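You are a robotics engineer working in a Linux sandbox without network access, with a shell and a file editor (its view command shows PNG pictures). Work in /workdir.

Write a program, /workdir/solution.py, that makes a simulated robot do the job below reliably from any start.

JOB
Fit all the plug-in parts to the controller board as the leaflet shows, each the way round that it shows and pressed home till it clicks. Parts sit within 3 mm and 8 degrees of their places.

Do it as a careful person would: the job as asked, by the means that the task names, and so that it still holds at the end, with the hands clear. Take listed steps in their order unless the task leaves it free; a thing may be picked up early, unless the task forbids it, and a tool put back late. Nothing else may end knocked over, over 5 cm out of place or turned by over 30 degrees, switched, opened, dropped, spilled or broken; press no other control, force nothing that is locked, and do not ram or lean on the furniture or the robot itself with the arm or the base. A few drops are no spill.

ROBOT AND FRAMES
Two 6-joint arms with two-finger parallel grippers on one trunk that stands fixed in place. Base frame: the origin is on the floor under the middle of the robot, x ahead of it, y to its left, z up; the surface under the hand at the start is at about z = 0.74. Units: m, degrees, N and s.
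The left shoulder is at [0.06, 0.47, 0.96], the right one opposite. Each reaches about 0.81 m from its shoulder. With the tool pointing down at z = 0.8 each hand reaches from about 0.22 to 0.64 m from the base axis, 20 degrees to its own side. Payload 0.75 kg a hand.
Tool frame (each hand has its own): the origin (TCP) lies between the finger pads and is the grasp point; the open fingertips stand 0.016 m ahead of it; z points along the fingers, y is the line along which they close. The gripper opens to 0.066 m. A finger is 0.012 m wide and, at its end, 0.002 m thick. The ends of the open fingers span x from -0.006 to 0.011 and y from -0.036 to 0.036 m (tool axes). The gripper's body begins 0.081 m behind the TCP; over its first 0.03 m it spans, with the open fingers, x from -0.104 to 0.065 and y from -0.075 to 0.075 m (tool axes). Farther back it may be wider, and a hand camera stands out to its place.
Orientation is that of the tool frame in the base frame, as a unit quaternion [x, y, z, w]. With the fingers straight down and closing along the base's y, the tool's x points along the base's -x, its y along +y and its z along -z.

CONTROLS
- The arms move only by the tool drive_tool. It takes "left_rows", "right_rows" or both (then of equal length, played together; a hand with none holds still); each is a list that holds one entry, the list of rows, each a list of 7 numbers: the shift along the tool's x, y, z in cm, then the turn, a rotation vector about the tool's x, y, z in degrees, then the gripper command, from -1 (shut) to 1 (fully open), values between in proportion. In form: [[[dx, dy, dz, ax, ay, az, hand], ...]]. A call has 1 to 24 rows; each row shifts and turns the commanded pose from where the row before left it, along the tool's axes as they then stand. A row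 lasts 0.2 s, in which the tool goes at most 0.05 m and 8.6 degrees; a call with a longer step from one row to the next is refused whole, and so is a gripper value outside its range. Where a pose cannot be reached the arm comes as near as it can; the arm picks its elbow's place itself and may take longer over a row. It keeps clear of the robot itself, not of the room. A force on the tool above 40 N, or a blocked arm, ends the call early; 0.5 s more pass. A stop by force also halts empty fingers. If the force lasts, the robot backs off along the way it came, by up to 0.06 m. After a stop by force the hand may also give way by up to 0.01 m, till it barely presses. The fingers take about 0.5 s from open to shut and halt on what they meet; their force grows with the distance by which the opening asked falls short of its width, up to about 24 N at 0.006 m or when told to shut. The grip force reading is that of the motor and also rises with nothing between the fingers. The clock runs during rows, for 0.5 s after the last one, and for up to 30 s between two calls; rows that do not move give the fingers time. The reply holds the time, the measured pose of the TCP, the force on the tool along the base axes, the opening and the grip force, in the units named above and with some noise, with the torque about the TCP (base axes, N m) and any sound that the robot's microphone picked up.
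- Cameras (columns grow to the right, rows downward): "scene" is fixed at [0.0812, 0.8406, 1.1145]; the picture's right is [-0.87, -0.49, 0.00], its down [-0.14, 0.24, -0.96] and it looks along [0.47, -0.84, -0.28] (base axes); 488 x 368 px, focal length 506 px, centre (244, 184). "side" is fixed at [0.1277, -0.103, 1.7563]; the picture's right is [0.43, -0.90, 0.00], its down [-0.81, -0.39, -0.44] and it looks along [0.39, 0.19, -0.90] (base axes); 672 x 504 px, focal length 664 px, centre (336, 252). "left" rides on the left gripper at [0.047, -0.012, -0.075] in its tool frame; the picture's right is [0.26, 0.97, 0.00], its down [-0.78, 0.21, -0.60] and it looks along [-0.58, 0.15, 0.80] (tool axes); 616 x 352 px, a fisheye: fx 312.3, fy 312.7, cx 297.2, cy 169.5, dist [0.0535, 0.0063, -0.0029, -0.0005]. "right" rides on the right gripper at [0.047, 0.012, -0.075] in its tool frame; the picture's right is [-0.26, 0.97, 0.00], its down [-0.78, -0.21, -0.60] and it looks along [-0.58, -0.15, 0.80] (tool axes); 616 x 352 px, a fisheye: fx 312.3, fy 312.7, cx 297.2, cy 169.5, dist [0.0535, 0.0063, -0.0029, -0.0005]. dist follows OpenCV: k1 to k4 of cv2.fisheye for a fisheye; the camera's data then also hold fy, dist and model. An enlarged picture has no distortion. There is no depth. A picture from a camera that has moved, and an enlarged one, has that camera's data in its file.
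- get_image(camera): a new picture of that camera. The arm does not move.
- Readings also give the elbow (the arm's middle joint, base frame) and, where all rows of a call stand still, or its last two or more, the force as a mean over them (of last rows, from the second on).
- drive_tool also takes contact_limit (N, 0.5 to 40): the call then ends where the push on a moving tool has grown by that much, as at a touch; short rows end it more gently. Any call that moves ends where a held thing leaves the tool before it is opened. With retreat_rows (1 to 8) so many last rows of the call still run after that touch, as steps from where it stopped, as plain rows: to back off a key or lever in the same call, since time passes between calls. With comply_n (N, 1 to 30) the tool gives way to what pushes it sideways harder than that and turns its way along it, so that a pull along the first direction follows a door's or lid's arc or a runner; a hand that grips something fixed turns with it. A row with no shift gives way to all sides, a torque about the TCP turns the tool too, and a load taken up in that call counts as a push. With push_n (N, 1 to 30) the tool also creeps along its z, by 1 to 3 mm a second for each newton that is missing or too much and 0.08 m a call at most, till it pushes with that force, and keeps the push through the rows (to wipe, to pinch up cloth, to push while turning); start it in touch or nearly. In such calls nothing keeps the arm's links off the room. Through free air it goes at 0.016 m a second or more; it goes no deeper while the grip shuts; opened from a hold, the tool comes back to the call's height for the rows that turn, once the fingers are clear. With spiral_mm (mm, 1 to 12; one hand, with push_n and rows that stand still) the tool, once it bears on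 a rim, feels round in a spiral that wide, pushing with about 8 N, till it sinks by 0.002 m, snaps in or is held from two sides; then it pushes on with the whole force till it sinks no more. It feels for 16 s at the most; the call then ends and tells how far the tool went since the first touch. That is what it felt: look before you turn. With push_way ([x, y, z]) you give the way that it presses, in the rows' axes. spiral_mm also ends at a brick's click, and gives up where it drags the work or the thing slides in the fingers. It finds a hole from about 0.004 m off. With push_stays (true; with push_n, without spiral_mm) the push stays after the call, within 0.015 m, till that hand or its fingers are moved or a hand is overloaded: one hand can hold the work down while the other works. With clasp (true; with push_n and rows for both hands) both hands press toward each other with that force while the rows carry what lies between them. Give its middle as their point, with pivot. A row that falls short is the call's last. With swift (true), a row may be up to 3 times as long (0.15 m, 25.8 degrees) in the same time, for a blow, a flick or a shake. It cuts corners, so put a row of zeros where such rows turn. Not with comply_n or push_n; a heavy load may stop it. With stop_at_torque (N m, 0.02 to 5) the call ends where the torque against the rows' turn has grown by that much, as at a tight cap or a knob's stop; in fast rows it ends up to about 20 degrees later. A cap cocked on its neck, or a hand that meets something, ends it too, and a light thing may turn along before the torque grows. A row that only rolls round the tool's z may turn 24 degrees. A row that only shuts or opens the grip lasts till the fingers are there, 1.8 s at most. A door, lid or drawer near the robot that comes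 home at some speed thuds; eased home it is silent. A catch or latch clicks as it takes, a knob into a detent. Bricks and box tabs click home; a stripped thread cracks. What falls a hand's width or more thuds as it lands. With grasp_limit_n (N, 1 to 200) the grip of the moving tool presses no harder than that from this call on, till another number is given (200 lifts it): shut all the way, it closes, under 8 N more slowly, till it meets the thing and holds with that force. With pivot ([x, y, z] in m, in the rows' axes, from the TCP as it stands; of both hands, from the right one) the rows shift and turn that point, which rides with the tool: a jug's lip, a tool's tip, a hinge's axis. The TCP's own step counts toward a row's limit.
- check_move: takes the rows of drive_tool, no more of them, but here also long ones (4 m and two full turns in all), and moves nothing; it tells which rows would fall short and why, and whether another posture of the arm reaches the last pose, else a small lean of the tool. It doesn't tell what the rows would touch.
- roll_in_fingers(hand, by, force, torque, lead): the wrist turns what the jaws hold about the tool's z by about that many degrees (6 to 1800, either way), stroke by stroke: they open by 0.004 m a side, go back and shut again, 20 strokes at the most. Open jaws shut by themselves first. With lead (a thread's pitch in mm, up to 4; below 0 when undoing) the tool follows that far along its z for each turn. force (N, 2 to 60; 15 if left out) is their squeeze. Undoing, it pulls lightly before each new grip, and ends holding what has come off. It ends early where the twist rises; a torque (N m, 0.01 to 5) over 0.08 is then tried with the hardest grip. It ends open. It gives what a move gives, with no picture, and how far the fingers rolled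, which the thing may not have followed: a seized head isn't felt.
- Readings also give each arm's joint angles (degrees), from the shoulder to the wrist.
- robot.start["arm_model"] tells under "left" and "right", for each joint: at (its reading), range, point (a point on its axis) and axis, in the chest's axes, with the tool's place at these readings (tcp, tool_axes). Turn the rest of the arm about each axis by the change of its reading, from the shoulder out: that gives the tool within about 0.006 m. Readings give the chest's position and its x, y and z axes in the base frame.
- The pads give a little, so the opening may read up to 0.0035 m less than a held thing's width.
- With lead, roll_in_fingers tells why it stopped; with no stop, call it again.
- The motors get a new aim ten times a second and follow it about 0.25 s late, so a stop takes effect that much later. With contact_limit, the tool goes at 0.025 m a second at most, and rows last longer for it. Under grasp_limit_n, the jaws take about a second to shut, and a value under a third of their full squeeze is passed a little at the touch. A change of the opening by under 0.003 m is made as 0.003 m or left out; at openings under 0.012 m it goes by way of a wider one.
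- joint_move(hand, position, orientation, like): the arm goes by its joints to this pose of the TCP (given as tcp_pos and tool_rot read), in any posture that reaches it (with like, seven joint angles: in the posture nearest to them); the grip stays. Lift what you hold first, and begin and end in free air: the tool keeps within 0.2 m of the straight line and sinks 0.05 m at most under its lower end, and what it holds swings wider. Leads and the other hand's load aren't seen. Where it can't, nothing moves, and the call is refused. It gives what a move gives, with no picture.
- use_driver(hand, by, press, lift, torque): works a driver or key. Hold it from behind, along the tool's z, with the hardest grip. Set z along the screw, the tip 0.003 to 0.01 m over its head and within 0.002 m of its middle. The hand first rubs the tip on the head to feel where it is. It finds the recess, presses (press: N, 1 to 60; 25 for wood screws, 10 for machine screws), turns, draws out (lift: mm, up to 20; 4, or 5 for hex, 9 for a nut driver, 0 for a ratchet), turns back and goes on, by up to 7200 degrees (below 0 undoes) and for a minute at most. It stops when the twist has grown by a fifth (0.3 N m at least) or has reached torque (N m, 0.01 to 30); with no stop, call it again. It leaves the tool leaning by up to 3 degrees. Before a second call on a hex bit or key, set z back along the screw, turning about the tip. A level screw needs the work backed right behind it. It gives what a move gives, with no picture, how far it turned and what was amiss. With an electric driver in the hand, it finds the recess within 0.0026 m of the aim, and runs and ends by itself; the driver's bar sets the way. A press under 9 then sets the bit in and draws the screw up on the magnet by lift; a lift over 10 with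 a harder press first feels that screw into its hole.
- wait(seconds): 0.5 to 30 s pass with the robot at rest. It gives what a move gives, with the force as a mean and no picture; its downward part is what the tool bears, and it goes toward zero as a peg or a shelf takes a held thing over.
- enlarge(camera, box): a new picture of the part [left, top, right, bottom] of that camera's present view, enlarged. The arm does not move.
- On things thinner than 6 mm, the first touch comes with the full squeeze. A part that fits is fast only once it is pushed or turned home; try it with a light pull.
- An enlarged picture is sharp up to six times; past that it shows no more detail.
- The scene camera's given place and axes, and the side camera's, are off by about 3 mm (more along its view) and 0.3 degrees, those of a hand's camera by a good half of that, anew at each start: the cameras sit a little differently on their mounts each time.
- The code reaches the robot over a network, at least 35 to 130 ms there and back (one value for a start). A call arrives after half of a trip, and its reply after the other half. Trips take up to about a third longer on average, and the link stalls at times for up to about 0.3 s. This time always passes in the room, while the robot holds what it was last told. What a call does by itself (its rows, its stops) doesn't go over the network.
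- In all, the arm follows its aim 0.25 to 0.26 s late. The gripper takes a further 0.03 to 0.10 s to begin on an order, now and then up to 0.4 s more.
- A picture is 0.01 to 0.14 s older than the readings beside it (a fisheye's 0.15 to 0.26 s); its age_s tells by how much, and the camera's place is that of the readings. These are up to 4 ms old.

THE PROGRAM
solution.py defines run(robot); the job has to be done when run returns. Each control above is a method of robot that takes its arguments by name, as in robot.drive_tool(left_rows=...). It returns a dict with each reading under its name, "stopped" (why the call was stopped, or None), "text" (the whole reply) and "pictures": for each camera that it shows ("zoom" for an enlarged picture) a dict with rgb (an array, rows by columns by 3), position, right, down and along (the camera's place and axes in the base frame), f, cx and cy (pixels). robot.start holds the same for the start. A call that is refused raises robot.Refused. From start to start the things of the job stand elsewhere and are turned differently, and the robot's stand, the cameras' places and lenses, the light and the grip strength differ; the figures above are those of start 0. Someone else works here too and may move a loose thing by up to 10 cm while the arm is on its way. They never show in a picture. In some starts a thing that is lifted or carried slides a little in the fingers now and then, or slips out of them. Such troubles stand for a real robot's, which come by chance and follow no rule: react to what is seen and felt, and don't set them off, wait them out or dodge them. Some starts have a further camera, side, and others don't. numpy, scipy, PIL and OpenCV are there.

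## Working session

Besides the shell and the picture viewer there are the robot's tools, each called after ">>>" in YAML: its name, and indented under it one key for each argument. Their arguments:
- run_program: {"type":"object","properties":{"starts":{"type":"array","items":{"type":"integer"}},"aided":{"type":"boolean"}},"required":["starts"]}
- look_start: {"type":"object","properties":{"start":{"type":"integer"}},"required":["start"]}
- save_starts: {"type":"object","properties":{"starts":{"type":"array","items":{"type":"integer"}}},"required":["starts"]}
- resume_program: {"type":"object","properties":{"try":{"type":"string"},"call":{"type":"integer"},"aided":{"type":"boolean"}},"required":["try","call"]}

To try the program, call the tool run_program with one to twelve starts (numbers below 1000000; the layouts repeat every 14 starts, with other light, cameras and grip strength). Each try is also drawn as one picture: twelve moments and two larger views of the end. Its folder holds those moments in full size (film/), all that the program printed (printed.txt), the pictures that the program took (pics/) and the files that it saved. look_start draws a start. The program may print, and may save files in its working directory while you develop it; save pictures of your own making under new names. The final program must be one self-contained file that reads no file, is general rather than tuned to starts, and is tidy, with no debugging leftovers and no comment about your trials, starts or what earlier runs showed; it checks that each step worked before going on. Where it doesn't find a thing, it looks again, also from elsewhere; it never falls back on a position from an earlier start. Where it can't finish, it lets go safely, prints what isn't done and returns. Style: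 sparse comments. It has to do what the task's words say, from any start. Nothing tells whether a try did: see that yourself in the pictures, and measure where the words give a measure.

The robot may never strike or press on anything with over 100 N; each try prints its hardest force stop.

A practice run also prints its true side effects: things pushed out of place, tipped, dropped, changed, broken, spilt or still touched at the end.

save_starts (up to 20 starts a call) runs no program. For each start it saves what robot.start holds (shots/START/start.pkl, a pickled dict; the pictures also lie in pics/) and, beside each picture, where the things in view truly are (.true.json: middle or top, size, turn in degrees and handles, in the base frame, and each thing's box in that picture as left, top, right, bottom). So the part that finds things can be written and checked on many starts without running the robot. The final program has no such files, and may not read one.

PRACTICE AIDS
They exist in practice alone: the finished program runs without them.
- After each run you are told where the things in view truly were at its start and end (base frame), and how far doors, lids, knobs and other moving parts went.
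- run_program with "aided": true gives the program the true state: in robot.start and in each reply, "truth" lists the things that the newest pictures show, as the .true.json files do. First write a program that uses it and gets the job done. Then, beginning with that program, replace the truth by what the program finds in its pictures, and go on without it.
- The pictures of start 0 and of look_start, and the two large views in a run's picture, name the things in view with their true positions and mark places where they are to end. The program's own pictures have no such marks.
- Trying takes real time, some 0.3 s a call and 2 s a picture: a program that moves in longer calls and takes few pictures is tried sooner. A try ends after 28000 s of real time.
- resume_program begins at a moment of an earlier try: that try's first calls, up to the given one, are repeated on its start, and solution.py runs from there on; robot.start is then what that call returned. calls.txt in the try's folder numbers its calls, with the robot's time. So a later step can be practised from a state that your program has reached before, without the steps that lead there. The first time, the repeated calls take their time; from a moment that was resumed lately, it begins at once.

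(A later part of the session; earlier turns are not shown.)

```bash
cd /workdir && cat src/job.py
```

```text
# ---------------------------------------------------------------- getting about and looking

class Workplace:
    def __init__(self, robot):
        self.arms = [Arm(robot, 'left'), Arm(robot, 'right')]
        self.steps = leaflet_steps()
        self.places = [place for step in self.steps for place in step]
        self.cal = self.chart = None
        self.heights = Heights(np.full(Heights.CELLS, 0.81, np.float32))
        self.mistaken, self.last_seen = [], None

    def other(self, arm):
        return self.arms[arm is self.arms[0]]

    def nearer_arm(self, point):
        return min(self.arms, key=lambda arm: np.linalg.norm(point - arm.chain.shoulder))

    def fitted(self):
        return [(SHAPES[p.kind], self.cal.board @ p.seat) for p in self.places if p.filled]

    def with_board(self, heights):
        for shape, T in [(BOARD, self.cal.board)] + self.fitted():
            heights.add_shape(shape, T)
        return heights

    def room_along(self, arm, path):
        tools, other = arm.chain.fk(np.array(path)), self.other(arm)
        pts = apply(tools, np.concatenate([hand_points(arm.width, arm.side), arm.load]))
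        near = apply(inv(other.pose), pts)
        return np.min([self.heights.room(pts, 8), room_at_fingers(near, other.width) - 0.01, room_at_body(near, other.side) - 0.01], 0)

    def travel(self, arm, goal, rest=2):
        """Through free air to a posture, by the first of several ways that has room."""
        lift = np.eye(6)[1] * RAD
        ways = [[], [arm.q - 6 * lift], [goal - 6 * lift]] + [[arm.q - k * lift, goal - k * lift] for k in (5, 10, 18)]
        ways.append([arm.q - 10 * lift, arm.home, goal - 10 * lift])
        ways.append([arm.home, np.r_[arm.home[:3], goal[3:]], goal - np.eye(6)[0] * (goal[0] - arm.home[0]) / 3])
        tried = []
        for via in ways:
            path = [q for a, b in pairwise([arm.q, *via, goal]) for q in arm.sweep(a, b)]
            room = self.room_along(arm, [q for a, b in pairwise([arm.q] + path) for q in (a, (a + b) / 2)] + [goal])
            steps = np.arange(len(room))
            needed = np.minimum(np.minimum(room[0] + 0.003 * steps, room[-1] + 0.003 * steps[::-1]) - 0.002, 0.025)
            tried.append((np.min(room - needed), path))
            if tried[-1][0] >= 0:
                break
        arm.follow(max(tried, key=lambda t: t[0])[1], rest)

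    def park(self, arm):
        if np.abs(arm.q - arm.home).max() > 8 * RAD:
            self.travel(arm, arm.home, 0)

    def go_alone(self, arm, T):
        self.park(self.other(arm))
        self.travel(arm, arm.chain.ik(T))

    def look_at(self, point, distance, radius, slope=25, turn=0, arm=None):
        """A picture of the point from about that distance, slope and side, with the fingers masked."""
        arm = arm or self.nearer_arm(point)
        way = point - arm.chain.shoulder
        azimuth = np.arctan2(way[1], way[0])
        aside, tilt, roll, off, far = combinations(*(np.array(a) * RAD for a in (range(-60, 61, 30), range(-15, 50, 10), range(-150, 151, 50),
                                                                                 (22, 30, 38))), distance * np.array([1, 1.2, 1.5, 2]))
        axes, rays = pointing(azimuth + aside, tilt, roll), np.stack([-np.sin(off), 0 * off, np.cos(off)], 1)
        tools = frame(axes, point) @ frame(None, -arm.eye * [1, 0, 1] - far[:, None] * rays)
        q, cost = arm.chain.solve(tools)
        askew = np.arccos(np.clip(dot(axes, rays[:, None]) @ pointing(azimuth + turn * RAD, slope * RAD)[:, 2], -1, 1)) / RAD
        cost += 4 * np.log(far / distance) + (askew / 20) ** 2 + (off / RAD - 30) ** 2 / 500 + 0.15 * np.abs(q - arm.q).max(1) + (tilt / RAD / 90) ** 2
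        best = [i for i in np.argsort(cost)[:300] if np.isfinite(cost[i])]
        best = [i for i, room in zip(best, self.heights.room(apply(tools[best], hand_points(0.066, arm.side)), 8)) if room > 0.015]
        if not best:
            raise Setback('no view of that spot')
        arm.set_jaws(0.066)
        self.go_alone(arm, tools[best[0]])
        return self.look_down(arm, point, radius)

    @staticmethod
    def look_down(arm, point, radius):
        view = arm.look(point, radius)
        view.seen = finger_mask(view, arm.pose, arm.width)
        return view

    def find_board(self):
        for x, y in ((0.52, 0), (0.5, 0.2), (0.5, -0.2), (0.38, 0), (0.62, 0)):
            point = np.array([x, y, MAT_TOP])
            view = self.look_at(point, 0.36, 0.2)
            T, quality, _ = max((fit_pose(view, BOARD, T, loose(0.015, 5), (3, 2, 2, 1, 1, 0), count=500) for T in board_guesses(view, point)),
                                key=lambda fit: fit[1])
            trace('board', view, [(BOARD, T)], quality)
            if quality > 0.3:
                centre = apply(T, BOARD.middle)
                self.cal = Calibration(self.arms, frame(rz(np.arctan2(T[1, 0], T[0, 0])), [*centre[:2], MAT_TOP]))
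                return
        raise Setback('the board was not found')

    def sight_board(self, view, others=()):
        """Where this picture shows the board; a good sighting also improves the arm's calibration."""
        fresh = sum(s[0] is view.arm for s in self.cal.sightings) < 4
        T, quality, covariance = fit_pose(view, BOARD, self.cal.board, 3 * self.cal.spread(view),
                                          (4, 4, 3, 3, 2, 2, 1, 1, 0) if fresh else (3, 2, 1, 1, 0), others, 600)
        note('sight', quality, rel(self.cal.board, T))
        return self.cal.add(view, T, covariance) if quality > 0.33 else None

    def calibrate(self, arm):
        middle = apply(self.cal.board, BOARD.middle)
        way = (middle - arm.chain.shoulder) * [1, 1, 0]
        good = 0
        for aside, tilt, roll, back in ((0, 10, 0, 11), (35, 35, -60, 9), (0, 15, -70, 9), (0, 25, -140, 9), (0, 40, 0, 10), (-35, 35, 60, 9),
                                        (0, 15, 70, 9), (0, 25, 140, 9), (-50, 20, 0, 12), (50, 20, 0, 12), (0, 25, 30, 14), (0, 25, -30, 14)):
            tools = frame(pointing(np.arctan2(way[1], way[0]) + aside * RAD, tilt * RAD, roll * RAD),
                          middle - np.outer(np.arange(8) * 0.015, unit(way))) @ frame(None, [0.03, 0, -back / 100])
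            self.go_alone(arm, tools[np.argmin(arm.chain.solve(tools)[1] + 0.3 * np.arange(8))])
            good += self.sight_board(self.look_down(arm, apply(arm.pose @ arm.mount, [0, -0.015, 0.2]), 0.1)) is not None
            if good == 8:
                return
        raise Setback('the %s camera does not see the board well' % arm.name)

    def scan(self, point, anew=True, slope=10, turn=0):
        view = self.look_at(point, 0.27, 0.15, slope, turn)
        trace('survey', view, point=point, board=self.cal.board)
        self.chart.add(view, point, 0.2, anew)

    def survey(self, turn=0):
        """Chart all of the table that the arms can reach."""
        self.chart.merit[:] = 0
        for k, y in enumerate(np.linspace(0.42, -0.38, 6)):
            for x in (0.32, 0.49, 0.66)[::1 if k % 2 else -1]:
                self.scan(np.array([x, y, MAT_TOP]), False, 25 if turn else 10, turn)

    def take_stock(self):
        self.chart.sort_out()
        self.heights = self.with_board(self.chart.heights(True))

    def get_bearings(self):
        for arm in self.arms:
            arm.jump(arm.home)
        self.find_board()
        for arm in self.arms[::-1]:
            self.calibrate(arm)
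        self.chart = Chart(self.cal.board)
        self.survey()
        self.chart.lay_out()
        self.take_stock()

    def inspect(self, kind, point, turn):
        """Look closely at what lies at the point; a sighting if it is a part of that kind."""
        view = self.look_at(point, 0.16, 0.065, 25, turn)
        self.chart.add(view, point, 0.09, True)
        self.take_stock()
        points = [p for _, p in self.chart.spots(kind) if np.linalg.norm(p - point) < 0.03][:2]
        if not points:
            trace('gone', view, [], kind)
            return None
        points = [view.ground(view.project(np.r_[p[:2], MAT_TOP]), p[2]) for p in points]
        others = [(BOARD, self.cal.board), (self.chart.slab, self.chart.mat)]
        seen = locate(view, kind, points, others)
        rival = max((locate(view, k, [seen.middle], others).score for k in lookalikes(kind, self.places)), default=0)
        trace('part', view, [(SHAPES[kind], seen.pose)], kind, seen.edges, seen.score, rival, point=points[0])
        return seen if seen.score > max(0.52, rival) else None

    def find(self, kind):
        """A sighting of a loose part of that kind; where it is not, look around, and then everywhere anew."""
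        for turn in (0, 70, -70):
            for _ in range(8):
                spots = [p for _, p in self.chart.spots(kind) if not any(k == kind and np.linalg.norm(p - m) < 0.018 for k, m in self.mistaken)]
                if self.last_seen is not None:
                    spots, self.last_seen = [self.last_seen], None
                if not spots:
                    break
                seen = self.inspect(kind, spots[0], turn)
                if seen:
                    return seen
                self.mistaken.append((kind, spots[0]))
                self.scan(spots[0])
                self.take_stock()
            self.mistaken = []
            self.survey(turn + 35)
            self.take_stock()
        raise Missing('it was not found')


class Missing(Setback):
    """A part is nowhere to be seen."""


def lookalikes(kind, places):
    """Other parts, not yet fitted, of much the same colour."""
    kinds = {p.kind for p in places if not p.filled} - {kind}
    return [k for k in kinds if SHAPES[k].paint[0] == SHAPES[kind].paint[0] or {k, kind} <= set(GREY_PARTS)]


# ---------------------------------------------------------------- the job

class Job(Workplace):
    def __init__(self, robot):
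        super().__init__(robot)
        self.holder = self.held = self.span = None
        self.luck = np.random.default_rng(0)

    def fingers(self, *arms):
        return [(finger_shape(max(arm.width, self.span - 0.001) if arm is self.holder else arm.width), arm.pose) for arm in arms]

    def hold(self, arm, kind, pose):
        self.holder, self.held = arm, inv(arm.pose) @ pose
        if kind == 'knob':
            self.held = self.held @ frame(rz(np.arctan2(self.held[1, 1], self.held[1, 0])))
        arm.load = apply(self.held, SHAPES[kind].hull)

    def let_go(self, arm, opening):
        arm.work_jaws(opening)
        arm.load = arm.load[:0]
        if arm is self.holder:
            self.holder = None

    def close_on(self, arm, kind, pose, width):
        arm.work_jaws(0)
        arm.play([arm.aim])
        note('grip', width * 1e3, arm.width * 1e3)
        if not -0.0045 < arm.width - width < 0.003 or arm.width < 0.001:
            arm.work_jaws(opened(width))
            raise Setback('the fingers did not close on it')
        middle = apply(inv(arm.pose) @ pose, grasps_of(family(kind)).pinches[0].middle)
        self.hold(arm, kind, shifted(pose, -middle[1] * arm.pose[:3, 1]))
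        self.span = width

    def see_held(self, kind, view=None, others=(), search=True):
        """Measure how the part lies in the fingers."""
        arm, shape = self.holder, SHAPES[kind]
        view = view or arm.look(apply(arm.pose @ self.held, shape.middle), 0.034)
        others = self.fingers(arm) + list(others)
        seen = Sighting(view, kind, arm.pose @ self.held, loose(0.002, 7), others).refined()
        if search:
            seen = seen.or_turned()
            if seen.score < 0.55:
                seen = max(seen, locate(view, kind, [apply(arm.pose @ self.held, shape.middle)], others), key=lambda s: s.score)
        trace('held', view, [(shape, seen.pose)], seen.edges, seen.score, rel(arm.pose @ self.held, seen.pose), 'w', arm.width * 1e3)
        if seen.edges < 0.2:
            raise Setback('it cannot be made out in the fingers')
        self.hold(arm, kind, seen.pose)

    def choose_pick(self, route, seen, shadow):
        """The arm, the grasp and the jaws' width for the cheapest way from where the part lies to its place."""
        g, turns, whims, options = route.grasps, route.place.turns, self.whims(route), []
        for wary, thorough, enough in ((True, False, 3), (False, False, 3.5), (True, True, 5), (False, True, np.inf)):
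            heights = self.with_board(self.chart.heights(wary, shadow))
            for arm in self.arms:
                costs = route.costs(arm, seen.pose @ turns, g.tools, opened(g.width), heights)
                cost, i = route.first_grasp(arm, costs.min(0) + whims, thorough)
                options.append((cost + 1.5 * (not wary), arm, turns[costs[:, i].argmin()] @ g.tools[i], g.width[i]))
            best = min(options, key=lambda o: o[0])
            note('pick', *['%s %.1f' % (o[1].name, o[0]) for o in options[-2:]])
            if best[0] < enough:
                return best[1:]
        raise Setback('no way to take it')

    def whims(self, route):
        """After failures, other grasps get their chance."""
        g = route.grasps
        return self.luck.random(g.group.max() + 1)[g.group] * min(route.place.failures, 3) * 0.7

    def resting(self, seen):
        """The seen pose, moved along the line of sight toward where the part would touch the ground."""
        hull, ray = apply(seen.pose, SHAPES[seen.kind].hull), unit(seen.middle - seen.view.pose[:3, 3])
        beyond = self.chart.beyond[Heights.cells(hull)]
        hover = np.min(hull[:, 2] - np.where(beyond < -0.002, MAT_TOP, TABLE))
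        note('hover', hover * 1e3)
        return shifted(seen.pose, 0.5 * hover * ray / min(ray[2], -0.5) * -1) if abs(hover) < 0.004 and np.ptp(np.sign(beyond)) == 0 else seen.pose

    def pick(self, route):
        kind = route.place.kind
        seen = self.find(kind)
        shadow, around = self.chart.shadow(seen), seen.others
        for _ in range(3):
            seen.pose = self.resting(seen)
            arm, grasp, width = self.choose_pick(route, seen, shadow)
            tool = seen.pose @ grasp
            up = unit(Z - tool[2, 1] * tool[:3, 1])
            note('grasp', arm.name, width * 1e3, 'tilt', np.arccos(-tool[2, 2]) / RAD, 'in part', np.arccos(-grasp[2, 2]) / RAD, 'up', f1(seen.pose[2, :3]), 'q', f1(arm.chain.ik(tool) / RAD))
            arm.set_jaws(opened(width, 0.022))
            self.go_alone(arm, shifted(tool, 0.04 * Z - 0.01 * tool[:3, 2]))
            arm.line(shifted(tool, 0.024 * up), 0.01, 2)
            view = arm.look(seen.middle, 0.04)
            again = Sighting(view, kind, seen.pose, loose(0.002, 5), self.fingers(arm) + around).refined().or_turned()
            trace('hover', view, [(SHAPES[kind], again.pose)], again.edges, again.score, rel(seen.pose, again.pose))
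            if again.score < 0.45:
                raise Setback('it is no longer there')
            changed, seen = gap(seen.pose, again.pose), again
            if changed[1] < 12 * RAD:
                break
        pose = self.resting(seen)
        tool = pose @ grasp
        arm.set_jaws(opened(width))
        arm.line(shifted(tool, 0.014 * up), 0.005, 2)
        arm.line(shifted(tool, 0.0007 * up), 0.004, 2)
        miss = arm.settle(tool, 0.001)
        note('settled', miss * 1e3, rel(tool, arm.pose))
        self.close_on(arm, kind, pose, width)
        self.chart.merit[shadow] = 0
        arm.line(shifted(arm.pose, 0.04 * Z), 0.008, 2)
        self.take_stock()
        self.see_held(kind)

    def hand_over(self, kind, pose, grasp, width):
        giver, taker = self.holder, self.other(self.holder)
        self.go_alone(giver, pose)
        giver.settle(pose, 0.003, 1)
        part = giver.pose @ self.held
        taker.set_jaws(opened(width))
        self.travel(taker, taker.chain.ik(part @ grasp @ frame(None, -0.06 * Z)))
        taker.line(part @ grasp @ frame(None, -0.022 * Z), 0.01, 2)
        view = taker.look(apply(part, SHAPES[kind].middle), 0.04)
        seen = Sighting(view, kind, part, loose(0.0015, 2), self.fingers(giver, taker)).refined()
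        trace('offer', view, [(SHAPES[kind], seen.pose)], seen.edges, seen.score, rel(part, seen.pose))
        if seen.edges > 0.35 and gap(part, seen.pose)[1] < 8 * RAD:
            part = seen.pose
        taker.line(part @ grasp @ frame(None, -0.008 * Z), 0.005, 1)
        taker.line(part @ grasp, 0.004, 2)
        miss = taker.settle(part @ grasp, 0.001)
        note('settled', miss * 1e3, rel(part @ grasp, taker.pose))
        giver_opening = opened(self.span, 0.006)
        self.close_on(taker, kind, part, width)
        self.let_go(giver, giver_opening)
        giver.line(giver.pose @ frame(None, -0.06 * Z), 0.008)
        self.park(giver)
        taker.play([taker.aim])
        self.see_held(kind)

    def bring(self, route):
        """Take the held part on toward its place: into it, into the other hand, or to a stop on the table."""
        place = route.place
        for passes in range(3):
            state = self.holder, self.held, self.span
            direct, turn = route.seat_for(*state)
            direct += 2 * place.refusals - place.regrips
            note('direct', self.holder.name, direct)
            if direct > 3.5:
                (stop, pose), (across, plan) = route.stop_for(*state), route.handover(*state)
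                note('stop', stop, 'across', across)
                if across < min(direct, stop) and passes < 2:
                    self.hand_over(place.kind, *plan)
                    place.refusals = 0
                    continue
                if stop < direct or direct == np.inf:
                    place.refusals, place.regrips = 0, place.regrips + 1
                    return self.put_down(place.kind, pose if stop < np.inf else None)
            return self.insert(place, turn)

    def gauge(self, place, turn, search=False):
        """One picture of the held part over its place; gives the seat as seen beside it."""
        arm, shape = self.holder, SHAPES[place.kind]
        view = arm.look(apply(arm.pose @ self.held, shape.middle * [1, 1, 0]), 0.047)
        board = self.sight_board(view, self.fingers(arm) + self.fitted() + [(shape, arm.pose @ self.held)])
        board = self.cal.board if board is None else board
        self.see_held(place.kind, view, [(BOARD, board)] + self.fitted(), search)
        return board @ place.seat @ turn

    def offset(self, seat):
        return (self.holder.pose @ self.held)[:3, 3] - seat[:3, 3]

    def feel_in(self, place, seat):
        """Set the part on the socket's rim and drag it, under a light push, to the middle."""
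        arm, bias = self.holder, (place.depth - 0.003) * Z
        seated = seat @ inv(self.held)
        arm.line(shifted(seated, (place.depth + 0.003) * Z), 0.003)
        log = []
        for k in range(12):
            miss = self.offset(seat)
            log.append('(%s)' % f1(miss * 1e3))
            if k and miss[2] < place.depth - 0.0005 and np.hypot(*miss[:2]) < 0.0005 or miss[2] < place.depth - 0.002:
                break
            bias -= np.r_[0.7 * miss[:2], 0.0015 * (k > 0 and miss[2] > place.depth + 0.0001 and bias[2] > place.depth - 0.007)]
            arm.follow([arm.chain.ik(shifted(seated, bias))])
        note('feel', *log, rel(seat, arm.pose @ self.held))

    def push(self, arm, seated, point, forces):
        """Push harder and harder until the part clicks."""
        arm.sounds.clear()
        for force in forces:
            going = arm.bear_down(shifted(seated, max(arm.pose[2, 3] - seated[2, 3] - 0.002, 0) * Z), force, point)
            note('push', force, f1((arm.pose[:3, 3] - seated[:3, 3]) * 1e3), f1(arm.value('ft_force')), 'sh', arm.aim[1] / RAD)
            if 'snap' in arm.sounds or not going:
                break
        arm.ease()
        return 'snap' in arm.sounds

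    def insert(self, place, turn):
        arm, seat = self.holder, self.cal.board @ place.seat @ turn
        self.go_alone(arm, shifted(seat @ inv(self.held), (place.depth + 0.035) * Z))
        note('insert', arm.name, 'tilt', np.arccos(-arm.pose[2, 2]) / RAD, 'q', f1(arm.chain.ik(seat @ inv(self.held)) / RAD))
        for attempt in range(3):
            arm.line(shifted(seat @ inv(self.held), (place.depth + 0.008) * Z), 0.01, 2)
            seat = self.gauge(place, turn)
            self.feel_in(place, seat)
            place.done = self.push(arm, seat @ inv(self.held), apply(seat, place.top), (8, 14, 20, 24, 28, 32))
            if not place.done:
                seat = self.gauge(place, turn)
            note('after', rel(seat, arm.pose @ self.held))
            if place.done or self.offset(seat)[2] < max(place.depth - 0.002, 0.001):
                place.filled = True
                self.let_go(arm, opened(self.span, 0.005))
                arm.line(shifted(arm.pose, 0.035 * Z), 0.008, 2)
                self.take_stock()
                return
        place.refusals += 1
        raise Setback('it does not go in')

    def check(self, place, view):
        """How the part lies against its seat."""
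        others = [(s, T) for s, T in self.fitted() if np.linalg.norm(T[:3, 3] - apply(self.cal.board, place.seat[:3, 3])) > 0.002]
        others += self.fingers(view.arm)
        board = self.sight_board(view, self.fitted() + self.fingers(view.arm))
        board = self.cal.board if board is None else board
        seat = board @ place.seat
        seen = max((Sighting(view, place.kind, shifted(seat, h * Z), loose(0.002, 4), others + [(BOARD, board)]) for h in (0, 0.004)),
                   key=lambda s: s.score).refined()
        trace('check', view, [(SHAPES[place.kind], seen.pose)], seen.edges, seen.score, rel(seat, seen.pose))
        return seen, inv(seat) @ seen.pose

    def press_home(self, place):
        point = apply(self.cal.board @ place.seat, place.top)
        self.check(place, self.look_at(point, 0.13, 0.05))
        if place.done:
            return
        arm, tool = pressing_pose(self.arms, point, self.heights)
        note('poke', arm.name, 'tilt', np.arccos(-tool[2, 2]) / RAD, 'q', f1(arm.chain.ik(tool) / RAD))
        arm.set_jaws(0)
        self.go_alone(arm, shifted(tool, 0.035 * Z))
        arm.line(shifted(tool, 0.009 * Z), 0.008, 2)
        arm.settle(shifted(tool, 0.009 * Z), 0.001)
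        place.done = self.push(arm, tool, point, (6, 12, 18, 23, 28, 32, 36, 46))
        arm.line(shifted(tool, 0.035 * Z), 0.01)
        self.check(place, self.look_at(point, 0.13, 0.05))
        if not place.done:
            place.done = True
            note('NOCLICK', place.kind)

    def free_spot(self, kind):
        """A pose for the held part on a free spot of the mat, whichever way up."""
        arm, hull = self.holder, apply(self.held, SHAPES[kind].hull)
        x, y, aside, tilt, roll = combinations(np.arange(-0.09, 0.06, 0.03), np.arange(0.05, 0.33, 0.03) * arm.side,
                                               np.arange(-90, 91, 45) * RAD, np.arange(0, 50, 15) * RAD, np.arange(0, 360, 45) * RAD)
        axes, spots = pointing(aside - 0.5 * arm.side, tilt, roll), apply(self.chart.mat, np.stack([x, y, 0 * x], 1))
        lowest = (axes[:, 2] @ np.concatenate([hull, finger_points(0.04) + 0.002 * Z]).T).min(1)
        tools = frame(axes, spots - np.outer(lowest, Z))
        cost = pose_costs(arm, tools, opened(self.span), self.heights) - 2 * (axes @ self.held[:3, 2])[:, 2]
        return tools[np.argmin(cost + 100 * (self.heights.at(spots, 30) - MAT_TOP))] @ self.held

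    def put_down(self, kind, pose=None):
        arm, pose = self.holder, self.free_spot(kind) if pose is None else pose
        self.go_alone(arm, shifted(pose @ inv(self.held), 0.035 * Z))
        self.see_held(kind, search=False)
        tool = pose @ inv(self.held)
        arm.line(shifted(tool, 0.006 * Z), 0.008, 2)
        arm.line(shifted(tool, -0.0015 * Z), 0.002, 2)
        note('down', rel(tool, arm.pose))
        arm.ease()
        self.let_go(arm, opened(self.span))
        arm.line(shifted(arm.pose, 0.04 * Z), 0.008)
        self.last_seen = apply(pose, SHAPES[kind].middle)

    def withdraw(self):
        """After a setback: take the push off, get clear, and see whether the part is still held."""
        for arm in sorted(self.arms, key=lambda arm: arm is self.holder):
            arm.ease()
            if arm is self.holder and arm.width < 0.4 * self.span:
                self.let_go(arm, opened(self.span))
            if np.abs(arm.q - arm.home).max() > 8 * RAD:
                way = -arm.pose[:3, 2] if self.holder is self.other(arm) else Z
                arm.play(arm.straight(arm.pose, shifted(arm.pose, 0.05 * way), 0.008))

    def fill(self, place):
        while not place.done and place.failures + place.regrips < 10:
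            try:
                if not place.filled:
                    route = Route(self.arms, place, self.cal.board, self.heights)
                    if self.holder is None:
                        self.pick(route)
                    self.bring(route)
                if place.filled:
                    self.press_home(place)
            except Setback as trouble:
                note('SETBACK', trouble)
                place.trouble = str(trouble)
                place.failures += 10 if isinstance(trouble, Missing) else 1
                self.withdraw()
        if self.holder:
            self.put_down(place.kind)
        self.last_seen = None

    def work(self):
        self.get_bearings()
        for place in self.places:
            note('=====', place.kind, 'cpu', time.process_time())
            if place.under is None or place.under.done:
                self.fill(place)
        for arm in self.arms:
            self.park(arm)


def run(robot):
    job = Job(robot)
    try:
        job.work()
    except (Setback, robot.Refused) as trouble:
        print('Stopped:', trouble)
    for place in job.places:
        if not place.done:
            print('Not done: %s (%s)' % (place.kind, place.trouble))
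```

```bash
cd /workdir && cat src/base.py src/vision.py
```

```text
from functools import cache, cached_property, lru_cache, partial
from itertools import pairwise

import cv2
import numpy as np
from scipy.spatial.transform import Rotation

RAD = np.pi / 180
X, Y, Z = np.eye(3)


def unit(v):
    v = np.asarray(v, float)
    return v / np.linalg.norm(v)


def cross(a, b):
    return np.stack([a[..., 1] * b[..., 2] - a[..., 2] * b[..., 1], a[..., 2] * b[..., 0] - a[..., 0] * b[..., 2],
                     a[..., 0] * b[..., 1] - a[..., 1] * b[..., 0]], -1)


def dot(a, b):
    return np.einsum('...i,...i->...', a, b)


def units(a):
    return a / (np.sqrt(dot(a, a))[..., None] + 1e-12)


def rot(v):
    return cv2.Rodrigues(np.asarray(v, float))[0]


def rotvec(R):
    return Rotation.from_matrix(R[:3, :3]).as_rotvec()


def frame(R=None, p=None):
    R, p = np.eye(3) if R is None else R, np.zeros(3) if p is None else np.asarray(p)
    T = np.zeros(np.broadcast_shapes(R.shape[:-2], p.shape[:-1]) + (4, 4))
    T[..., :3, :3], T[..., :3, 3], T[..., 3, 3] = R, p, 1
    return T


def inv(T):
    R = np.swapaxes(T[..., :3, :3], -1, -2)
    return frame(R, -dot(R, T[..., None, :3, 3]))


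def apply(T, pts):
    """Points through a pose; a stack of poses gives a stack of results."""
    pts = np.asarray(pts, float)
    return pts @ np.swapaxes(T[..., :3, :3], -1, -2) + (T[..., None, :3, 3] if pts.ndim > 1 else T[..., :3, 3])


def shifted(T, d):
    return frame(None, d) @ T


def about(k, a):
    """Turns about the axis k, for one angle or an array of them."""
    R = np.zeros(np.shape(a) + (3, 3))
    i, j = (k + 1) % 3, (k + 2) % 3
    R[..., k, k], R[..., i, i], R[..., j, j], R[..., j, i], R[..., i, j] = 1, np.cos(a), np.cos(a), np.sin(a), -np.sin(a)
    return R


rx, ry, rz = (partial(about, k) for k in range(3))


def ramp(x):
    return np.clip(x, 0, 1)


def combinations(*values):
    return [g.ravel() for g in np.meshgrid(*values, indexing='ij')]


def wrap(a):
    return (a + np.pi) % (2 * np.pi) - np.pi


def blend(A, B, t):
    R = A[:3, :3] @ rot(t * rotvec(A[:3, :3].T @ B[:3, :3]))
    return frame(R, A[:3, 3] + t * (B[:3, 3] - A[:3, 3]))


def gap(A, B):
    return np.linalg.norm(A[:3, 3] - B[:3, 3]), np.linalg.norm(rotvec(A[:3, :3].T @ B[:3, :3]))


class Chain:
    """Kinematics of one arm; q is waist, shoulder, elbow, forearm roll, wrist pitch, wrist roll."""
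    USED = [0, 1, 3, 4, 5, 6]
    TOOL = ry(np.pi / 2)

    def __init__(self, model, chest):
        pts, axes = np.array(model['point']), np.array(model['axis'])
        mirror = np.sign(axes[0][2])
        self.signs = np.array([mirror, 1, 1, mirror, 1, mirror])
        self.limits = np.array(model['range'])[self.USED] * RAD
        self.shoulder = pts[1] + chest
        self.stand, self.offset = np.eye(4), np.zeros(6)
        upper = pts[3] - pts[1]
        self.l1 = np.linalg.norm(upper)
        self.l2 = np.linalg.norm(pts[5] - pts[3])
        self.l3 = np.linalg.norm(np.array(model['tcp']) - pts[5])
        self.bend = np.arccos(upper[2] / self.l1) - model['at'][1] * RAD

    def links(self, q):
        a = np.moveaxis(q * self.signs, -1, 0)
        R1 = rz(a[0])
        elbow = self.shoulder + self.l1 * (R1 @ ry(a[1] + self.bend))[..., 2]
        R3 = R1 @ ry(a[1] + a[2] - np.pi / 2)
        wrist = elbow + self.l2 * R3[..., 0]
        R = R3 @ rx(a[3]) @ ry(a[4]) @ rx(a[5]) @ self.TOOL
        return apply(self.stand, elbow), apply(self.stand, wrist), self.stand @ frame(R, wrist + self.l3 * R[..., 2])

    def fk(self, q):
        return self.links(q)[2]

    def solve(self, T):
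        """Postures for one tool pose or a stack of them, and the strain of each (inf: out of reach)."""
        T = inv(self.stand) @ T
        w = T[..., :3, 3] - self.l3 * T[..., :3, 2] - self.shoulder
        span = np.linalg.norm(w, axis=-1)
        d = np.clip(span, 0.1, self.l1 + self.l2 - 1e-5)
        waist = np.arctan2(w[..., 1], w[..., 0])
        drop = np.arctan2(np.hypot(w[..., 0], w[..., 1]), w[..., 2])
        upper = drop - np.arccos((self.l1 ** 2 + d * d - self.l2 ** 2) / (2 * self.l1 * d))
        fore = drop + np.arccos((self.l2 ** 2 + d * d - self.l1 ** 2) / (2 * self.l2 * d))
        M = np.swapaxes(rz(waist) @ ry(fore - np.pi / 2), -1, -2) @ T[..., :3, :3] @ self.TOOL.T
        q = np.stack([waist, upper - self.bend, fore - upper + self.bend, np.arctan2(M[..., 1, 0], -M[..., 2, 0]),
                      np.arccos(np.clip(M[..., 0, 0], -1, 1)), np.arctan2(M[..., 0, 1], M[..., 0, 2])], -1) * self.signs
        slack = np.minimum(q - self.offset - self.limits[:, 0], self.limits[:, 1] - q + self.offset) / RAD
        others = np.delete(slack, 1, -1).min(-1)
        stretch = 1 - (self.l1 + self.l2 - span) / 0.055
        strain = 2 * ramp(stretch) ** 3 + 3 * ramp(1 - slack[..., 1] / 9) ** 2 + 2 * ramp(1 - others / 16) ** 2 + \
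            3 * ramp(1 - q[..., 4] / (32 * RAD)) ** 2
        ok = (stretch < 0.955) & (span > 0.2) & (others > 5) & (slack[..., 1] > 0) & (q[..., 4] > 9 * RAD)
        return q, np.where(ok, strain, np.inf)

    def ik(self, T):
        return self.solve(T)[0]

    def axes(self, q):
        """Each joint's axis, and a point on it."""
        a = q * self.signs
        elbow, wrist, T = self.links(q)
        R1 = rz(a[0])
        R4 = R1 @ ry(a[1] + a[2] - np.pi / 2) @ rx(a[3])
        axes = np.array([Z, R1[:, 1], R1[:, 1], R4[:, 0], R4[:, 1], T[:3, 2]]) * self.signs[:, None]
        return axes, np.array([self.shoulder, self.shoulder, elbow, wrist, wrist, wrist]), T

    def jacobian(self, q):
        axes, points, T = self.axes(q)
        return np.vstack([cross(axes, T[:3, 3] - points).T, axes.T])

    def load(self, q):
        """Rough torque of the arm's own weight on each joint."""
        axes, p, T = self.axes(q)
        masses = ((0.8, 0.3 * p[1] + 0.7 * p[2], 2), (0.75, 0.45 * p[2] + 0.55 * p[3], 3), (0.95, apply(T, [-0.01, 0, -0.115]), 6))
        return sum(m * -9.81 * cross(axes, c - p)[:, 2] * (np.arange(6) < n) for m, c, n in masses)


# ---------------------------------------------------------------- solids and pictures

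# colour, how far the hue may stray, how far the brightness may stray
PAINTS = {
    'black': ((38, 38, 40), 0.16, 0.45), 'white': ((200, 200, 198), 0.10, 0.45), 'grey': ((120, 120, 125), 0.12, 0.5),
    'metal': ((150, 153, 156), 0.17, 1.0), 'gold': ((130, 108, 45), 0.33, 0.8), 'red': ((165, 38, 36), 0.30, 0.55),
    'purple': ((105, 52, 150), 0.22, 0.6), 'blue': ((42, 85, 185), 0.22, 0.6), 'yellow': ((200, 165, 40), 0.22, 0.6),
    'teal': ((35, 125, 130), 0.17, 0.55), 'orange': ((205, 112, 45), 0.22, 0.55), 'green': ((55, 140, 75), 0.18, 0.55),
    'pcb': ((48, 90, 60), 0.20, 0.5), 'pink': ((172, 142, 152), 0.10, 0.5), 'slate': ((62, 62, 66), 0.14, 0.5),
    'hole': ((14, 14, 15), 0.2, 0.4), 'mat': ((85, 111, 127), 0.07, 0.42), 'table': ((180, 181, 180), 0.06, 0.38),
    'wood': ((165, 135, 92), 0.10, 0.45),
}
PAINT_NAMES = list(PAINTS)


def tint(rgb):
    """Two hue values and a log brightness for each colour."""
    rgb = np.asarray(rgb, np.float32)
    r, g, b = rgb[..., 0], rgb[..., 1], rgb[..., 2]
    m = (r + g + b) / 3 + 22
    return np.stack([(r - g) * 0.707 / m, (r + g - 2 * b) * 0.408 / m, np.log(m)], -1)


PAINT_TINT = tint([p[0] for p in PAINTS.values()])
PAINT_SPREAD = np.array([(p[1], p[1], p[2]) for p in PAINTS.values()], np.float32)


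def likeness(tints, paint):
    d = (tints - PAINT_TINT[paint]) / PAINT_SPREAD[paint]
    return np.exp(-0.5 * (d[..., 0] ** 2 + d[..., 1] ** 2 + d[..., 2] ** 2))


def exposure(rgb):
    """Gains that bring the mat, or else the board or the table, to its known colour."""
    some = rgb[::6, ::6].reshape(-1, 3)
    tints = tint(some)
    for name, share, darkest in (('mat', 0.05, 60), ('pcb', 0.08, 45), ('table', 0.15, 120)):
        like = (np.linalg.norm(tints[:, :2] - PAINT_TINT[PAINT_NAMES.index(name), :2], axis=1) < 0.08) & (some[:, 1] > darkest)
        if like.mean() > share:
            return np.float32(PAINTS[name][0] / np.median(some[like], 0))
    return np.ones(3, np.float32)


def box(x, y, z0, sx, sy, z1, paint, bevel=0.0, weight=1.0):
    return (x - sx / 2, y - sy / 2, z0), (x + sx / 2, y + sy / 2, z1), paint, False, bevel, weight


def disc(x, y, z0, size, z1, paint, bevel=0.0, weight=1.0):
    return (x - size / 2, y - size / 2, z0), (x + size / 2, y + size / 2, z1), paint, True, bevel, weight


class Solid:
    """A rigid thing of upright boxes and cylinders, given in mm."""

    def __init__(self, solids):
        self.lo = np.array([s[0] for s in solids]) / 1000
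        self.hi = np.array([s[1] for s in solids]) / 1000
        self.round = np.array([s[3] for s in solids])
        self.middle = (self.lo.min(0) + self.hi.max(0)) / 2
        self.size = self.hi.max(0) - self.lo.min(0)

    def corners(self, i):
        lo, hi = self.lo[i], self.hi[i]
        if not self.round[i]:
            return np.stack(combinations(*zip(lo, hi)), 1)
        a, z = combinations(np.arange(12) * 30 * RAD, (lo[2], hi[2]))
        return np.stack([np.cos(a), np.sin(a), 0 * a], 1) * (hi - lo) / 2 + (hi + lo) / 2 * (X + Y) + np.outer(z, Z)

    def hits(self, eye, rays):
        """For each ray and solid, where the ray enters (in ray lengths); inf for a miss."""
        rays = np.where(np.abs(rays) < 1e-9, 1e-9, rays).astype(np.float32)
        near, far = [], []
        for k in range(3):
            a = np.outer(1 / rays[:, k], (self.lo[:, k] - eye[k]).astype(np.float32))
            b = np.outer(1 / rays[:, k], (self.hi[:, k] - eye[k]).astype(np.float32))
            near.append(np.minimum(a, b))
            far.append(np.maximum(a, b))
        if self.round.any():
            c = ((self.lo + self.hi) / 2 - eye)[self.round, :2]
            radius = (self.hi - self.lo)[self.round, 0] / 2
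            aa = dot(rays[:, :2], rays[:, :2])[:, None]
            t = rays[:, :2] @ c.T / aa
            left = t * t - (dot(c, c) - radius ** 2) / aa
            near[0][:, self.round] = np.where(left > 0, t - np.sqrt(np.abs(left)), np.inf)
            far[0][:, self.round] = t + np.sqrt(np.abs(left))
        enter = np.maximum(np.maximum(near[0], near[1]), near[2])
        return np.where((enter <= np.minimum(np.minimum(far[0], far[1]), far[2])) & (enter > 0), enter, np.inf)

    def hides(self, eye, pts):
        return self.hits(eye, pts - eye).min(1) < 1


class Shape(Solid):
    """A solid with its paints and edges."""

    def __init__(self, solids):
        super().__init__(solids)
        self.paint = np.array([PAINT_NAMES.index(s[2]) for s in solids])
        self.trust = np.array([s[5] for s in solids])
        edges = [e + (i,) for i, s in enumerate(solids) for e in self.edges_of(i, s[4] / 1000)]
        self.e0, self.e1, self.na, self.nb, self.bevel, self.kind, self.solid = map(np.array, zip(*edges))
        self.length = np.linalg.norm(self.e1 - self.e0, axis=1)
        self.hull = np.concatenate([self.corners(i) for i in range(len(solids))])
        self.centre = np.average((self.lo + self.hi) / 2, 0, np.prod(self.hi - self.lo, 1))

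    def edges_of(self, i, r):
        """Ends, the normals of both faces, the rounding and the kind (0 corner, 1 print, 2 flank of a cylinder)."""
        lo, hi = self.lo[i], self.hi[i]
        mid, half = (lo + hi) / 2, (hi - lo) / 2 - r
        flat = (hi - lo) < 1e-4
        kind = int(flat.any())
        if self.round[i]:
            ring = [np.array([np.cos(a), np.sin(a), 0]) for a in np.linspace(0, 2 * np.pi, 21)]
            for s in (np.sign(mid[2]),) if kind else (1, -1):
                c = mid + s * half[2] * Z
                for a, b in zip(ring, ring[1:]):
                    yield c + a * half[0] * 1.008, c + b * half[0] * 1.008, s * Z, unit(a + b), r, kind
                if not kind:
                    yield c, 2 * mid - c, X, -X, half[0] + r, 2
            return
        for k in np.flatnonzero(~flat):
            a, b = sorted(np.delete(np.arange(3), k), key=lambda j: not flat[j])
            for sa in (np.sign(mid[a]) or 1,) if kind else (1, -1):
                for sb in (1, -1):
                    na, nb, run = sa * np.eye(3)[a], sb * np.eye(3)[b], half * np.eye(3)[k]
                    c = mid + half * (na + nb)
                    yield c - run, c + run, na, nb, r, kind

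    def edge_points(self, eye, e, t):
        """The seen point at the fraction t of each edge e, and the way out of the solid there."""
        run = self.e1[e] - self.e0[e]
        core = self.e0[e] + t[:, None] * run
        fa, fb = dot(self.na[e], eye - core), dot(self.nb[e], eye - core)
        kind = self.kind[e]
        crease = (fa > 0) & (fb > 0) & (kind == 0)
        out = units(cross(run, core - eye))
        hint = np.where((kind == 1)[:, None], self.nb[e], self.na[e] + self.nb[e])
        out *= np.where(dot(out, hint) < 0, -1, 1)[:, None]
        pts = core + self.bevel[e][:, None] * np.where(crease[:, None], units(hint), out)
        faces = np.where(kind == 1, fa > 0, (fa > 0) | (fb > 0) | (kind == 2))
        return pts, out, crease, faces

    def outline(self, eye, spacing, keep=None):
        """Points on the edges seen from eye, with the paints inside and outside (-1: unknown)."""
        n = np.maximum(self.length / spacing, 0)
        count = np.floor(np.cumsum(n) + 0.5).astype(int)
        count = np.diff(count, prepend=0)
        e = np.repeat(np.arange(len(n)), count)
        t = (np.arange(len(e)) - np.repeat(np.cumsum(count) - count, count) + 0.5) / count[e]
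        pts, out, crease, ok = self.edge_points(eye, e, t)
        if keep is not None:
            ok &= keep(pts)
        e, t, pts, out, crease = e[ok], t[ok], pts[ok], out[ok], crease[ok]
        depth = self.hits(eye, pts + 6e-5 * out - eye)
        depth[np.arange(len(e)), self.solid[e]] = np.inf
        first = depth.argmin(1)
        reach = depth[np.arange(len(e)), first]
        ok = reach > 1 - 3e-4 / np.linalg.norm(pts - eye, axis=1)
        inner = self.paint[self.solid[e]]
        outer = np.where(crease, inner, np.where(np.isfinite(reach), self.paint[first], -1))
        weight = self.trust[self.solid[e]] * np.where(inner == outer, 0.35, 1.0)
        found = dict(e=e, t=t, pts=pts, out=out, inner=inner, outer=outer, weight=weight)
        return {k: v[ok] for k, v in found.items()}


class View:
    """A pinhole picture with its camera's pose."""

    def __init__(self, rgb, f, cx, cy, pose):
        self.rgb, self.f, self.centre, self.pose = rgb * exposure(rgb), f, np.array([cx, cy]), pose
        self.levels = [self.rgb]
        self.seen = None

    def level(self, k):
        while len(self.levels) <= k:
            self.levels.append(cv2.pyrDown(self.levels[-1]))
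        return self.levels[k]

    def pixels(self, cam_pts):
        return self.centre + self.f * cam_pts[..., :2] / np.maximum(cam_pts[..., 2:], 1e-3)

    def project(self, pts):
        return self.pixels(apply(inv(self.pose), pts))

    def rays(self, uv):
        d = (np.asarray(uv, float) - self.centre) / self.f
        return np.concatenate([d, np.ones(d.shape[:-1] + (1,))], -1) @ self.pose[:3, :3].T

    def ground(self, uv, z):
        d = self.rays(uv)
        return self.pose[:3, 3] + d * ((z - self.pose[2, 3]) / d[..., 2])[..., None]

    def inside(self, uv, border=4):
        h, w = self.rgb.shape[:2]
        ok = (uv[..., 0] > border) & (uv[..., 1] > border) & (uv[..., 0] < w - border) & (uv[..., 1] < h - border)
        if self.seen is not None:
            ok &= self.seen[np.clip(uv[..., 1], 0, h - 1).astype(int), np.clip(uv[..., 0], 0, w - 1).astype(int)] > 0
        return ok

    def sample(self, uv, level=0):
        uv = (uv / 2 ** level).astype(np.float32)
        return cv2.remap(self.level(level), uv[..., 0], uv[..., 1], cv2.INTER_LINEAR, borderMode=cv2.BORDER_REPLICATE)


REACH = 9


def in_sight(view, pts, others):
    ok = np.ones(len(pts), bool)
    for other, U in others:
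        ok &= ~other.hides(apply(inv(U), view.pose[:3, 3]), apply(inv(U), pts))
    return ok


def edge_evidence(view, shape, T, level, others=(), count=260):
    """How well the picture shows each edge point of the shape, at each offset across the edge."""
    C = inv(view.pose) @ T
    eye = inv(C)[:3, 3]
    span = np.linalg.norm(eye - shape.middle)
    spacing = max(np.sum(np.sort(shape.size)[1:]) * 5 / count, 3 * span / view.f) if shape.size.max() < 0.1 else \
        max(5e-4, span * 3200 / view.f / count)
    o = shape.outline(eye, spacing, lambda p: view.inside(view.pixels(apply(C, p))))
    ok = in_sight(view, apply(T, o['pts'] + 4e-4 * o['out']), others)
    o = {k: v[ok] for k, v in o.items()}
    if len(o['e']) < 12:
        return None
    cam = apply(C, o['pts'])
    o['uv'] = view.pixels(cam)
    run = view.pixels(cam + 1e-4 * units(shape.e1 - shape.e0)[o['e']] @ C[:3, :3].T) - o['uv']
    o['weight'] = o['weight'] * np.clip(np.linalg.norm(run, axis=1) * cam[:, 2] / view.f / 1e-4 * 1.5, 0, 1)
    run = units(run)
    normal = np.stack([run[:, 1], -run[:, 0]], 1)
    o['normal'] = normal * np.sign(dot(normal, view.pixels(cam + 1e-4 * o['out'] @ C[:3, :3].T) - o['uv']))[:, None]
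    step = 2 ** level
    line = o['uv'][:, None] + o['normal'][:, None] * (step * np.arange(-REACH - 2, REACH + 3))[None, :, None]
    along = max(step, 2) * run[:, None]
    rgb = (view.sample(line, level) + view.sample(line + along, level) + view.sample(line - along, level)) / 3
    jump = np.linalg.norm(rgb[:, 3:-1] - rgb[:, 1:-3], axis=2) / (rgb[:, 2:-2].mean(2) + 50)
    tints = tint(rgb)
    inner, outer = o['inner'][:, None], o['outer'][:, None]
    fits = 0.08 + likeness(tints[:, :-4], inner)
    beyond = np.where(outer < 0, 1.15 - likeness(tints[:, 4:], inner) * (inner != PAINT_NAMES.index('metal')) * 0.8,
                      0.15 + likeness(tints[:, 4:], np.maximum(outer, 0)))
    a, b, c = jump[:, :-2], jump[:, 1:-1], jump[:, 2:]
    peak = (b >= a) & (b > c)
    o['offset'] = step * (np.arange(-REACH + 1, REACH) + np.where(peak, 0.5 * (a - c) / np.minimum(a - 2 * b + c, -1e-6), 0))
    o['strength'] = peak * b * b / (b * b + 0.12 ** 2) * np.sqrt(fits * beyond)[:, 1:-1]
    return o


def fit_pose(view, shape, T, spread, levels=(2, 1, 0), others=(), count=260, prior=None):
    """Refine the pose T. spread is a 6x6 matrix whose columns span the likely error (shift, turn; base axes)."""
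    prior = T if prior is None else prior
    stiff = np.linalg.inv(spread @ spread.T)
    quality, covariance = 0.0, spread @ spread.T
    for level in levels:
        o = edge_evidence(view, shape, T, level, others, count)
        if o is None:
            return T, 0.0, covariance
        step = 2 ** level
        pivot = apply(T, shape.middle)
        pts = apply(T, o['pts'])
        cam = apply(inv(view.pose), pts)
        grad = np.concatenate([o['normal'], -dot(o['normal'], cam[:, :2] / cam[:, 2:])[:, None]], 1) * view.f / cam[:, 2:]
        grad = grad @ view.pose[:3, :3].T
        J = np.concatenate([grad, cross(pts - pivot, grad)], 1)
        off = np.concatenate([pivot - apply(prior, shape.middle), rotvec(T[:3, :3] @ prior[:3, :3].T)])
        d = np.zeros(6)
        for width in (4.0, 3.0, 2.0, 1.4, 1.0, 0.8) if level else (3.0, 2.0, 1.3, 0.9, 0.7, 0.7):
            miss = o['offset'] - (J @ d)[:, None]
            vote = o['strength'] ** 2 * np.exp(-0.5 * (miss / (width * step)) ** 2)
            total = vote.sum(1)
            w = o['weight'] * total / (total + 0.08) / (2.0 * step * max(width, 1)) ** 2
            target = (vote * o['offset']).sum(1) / (total + 1e-9)
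            H = (J.T * w) @ J + stiff
            d = np.linalg.solve(H, (J.T * w) @ target - stiff @ off)
        covariance = np.linalg.inv(H)
        miss = o['offset'] - (J @ d)[:, None]
        quality = np.average((o['strength'] * np.exp(-0.5 * (miss / (1.1 * step)) ** 2)).max(1), weights=o['weight'])
        turn = rot(d[3:])
        T = frame(turn, pivot + d[:3] - turn @ pivot) @ T
    return T, quality, covariance


def loose(shift, turn):
    return np.diag(np.concatenate([np.ones(3) * shift, np.ones(3) * turn * RAD]))
```

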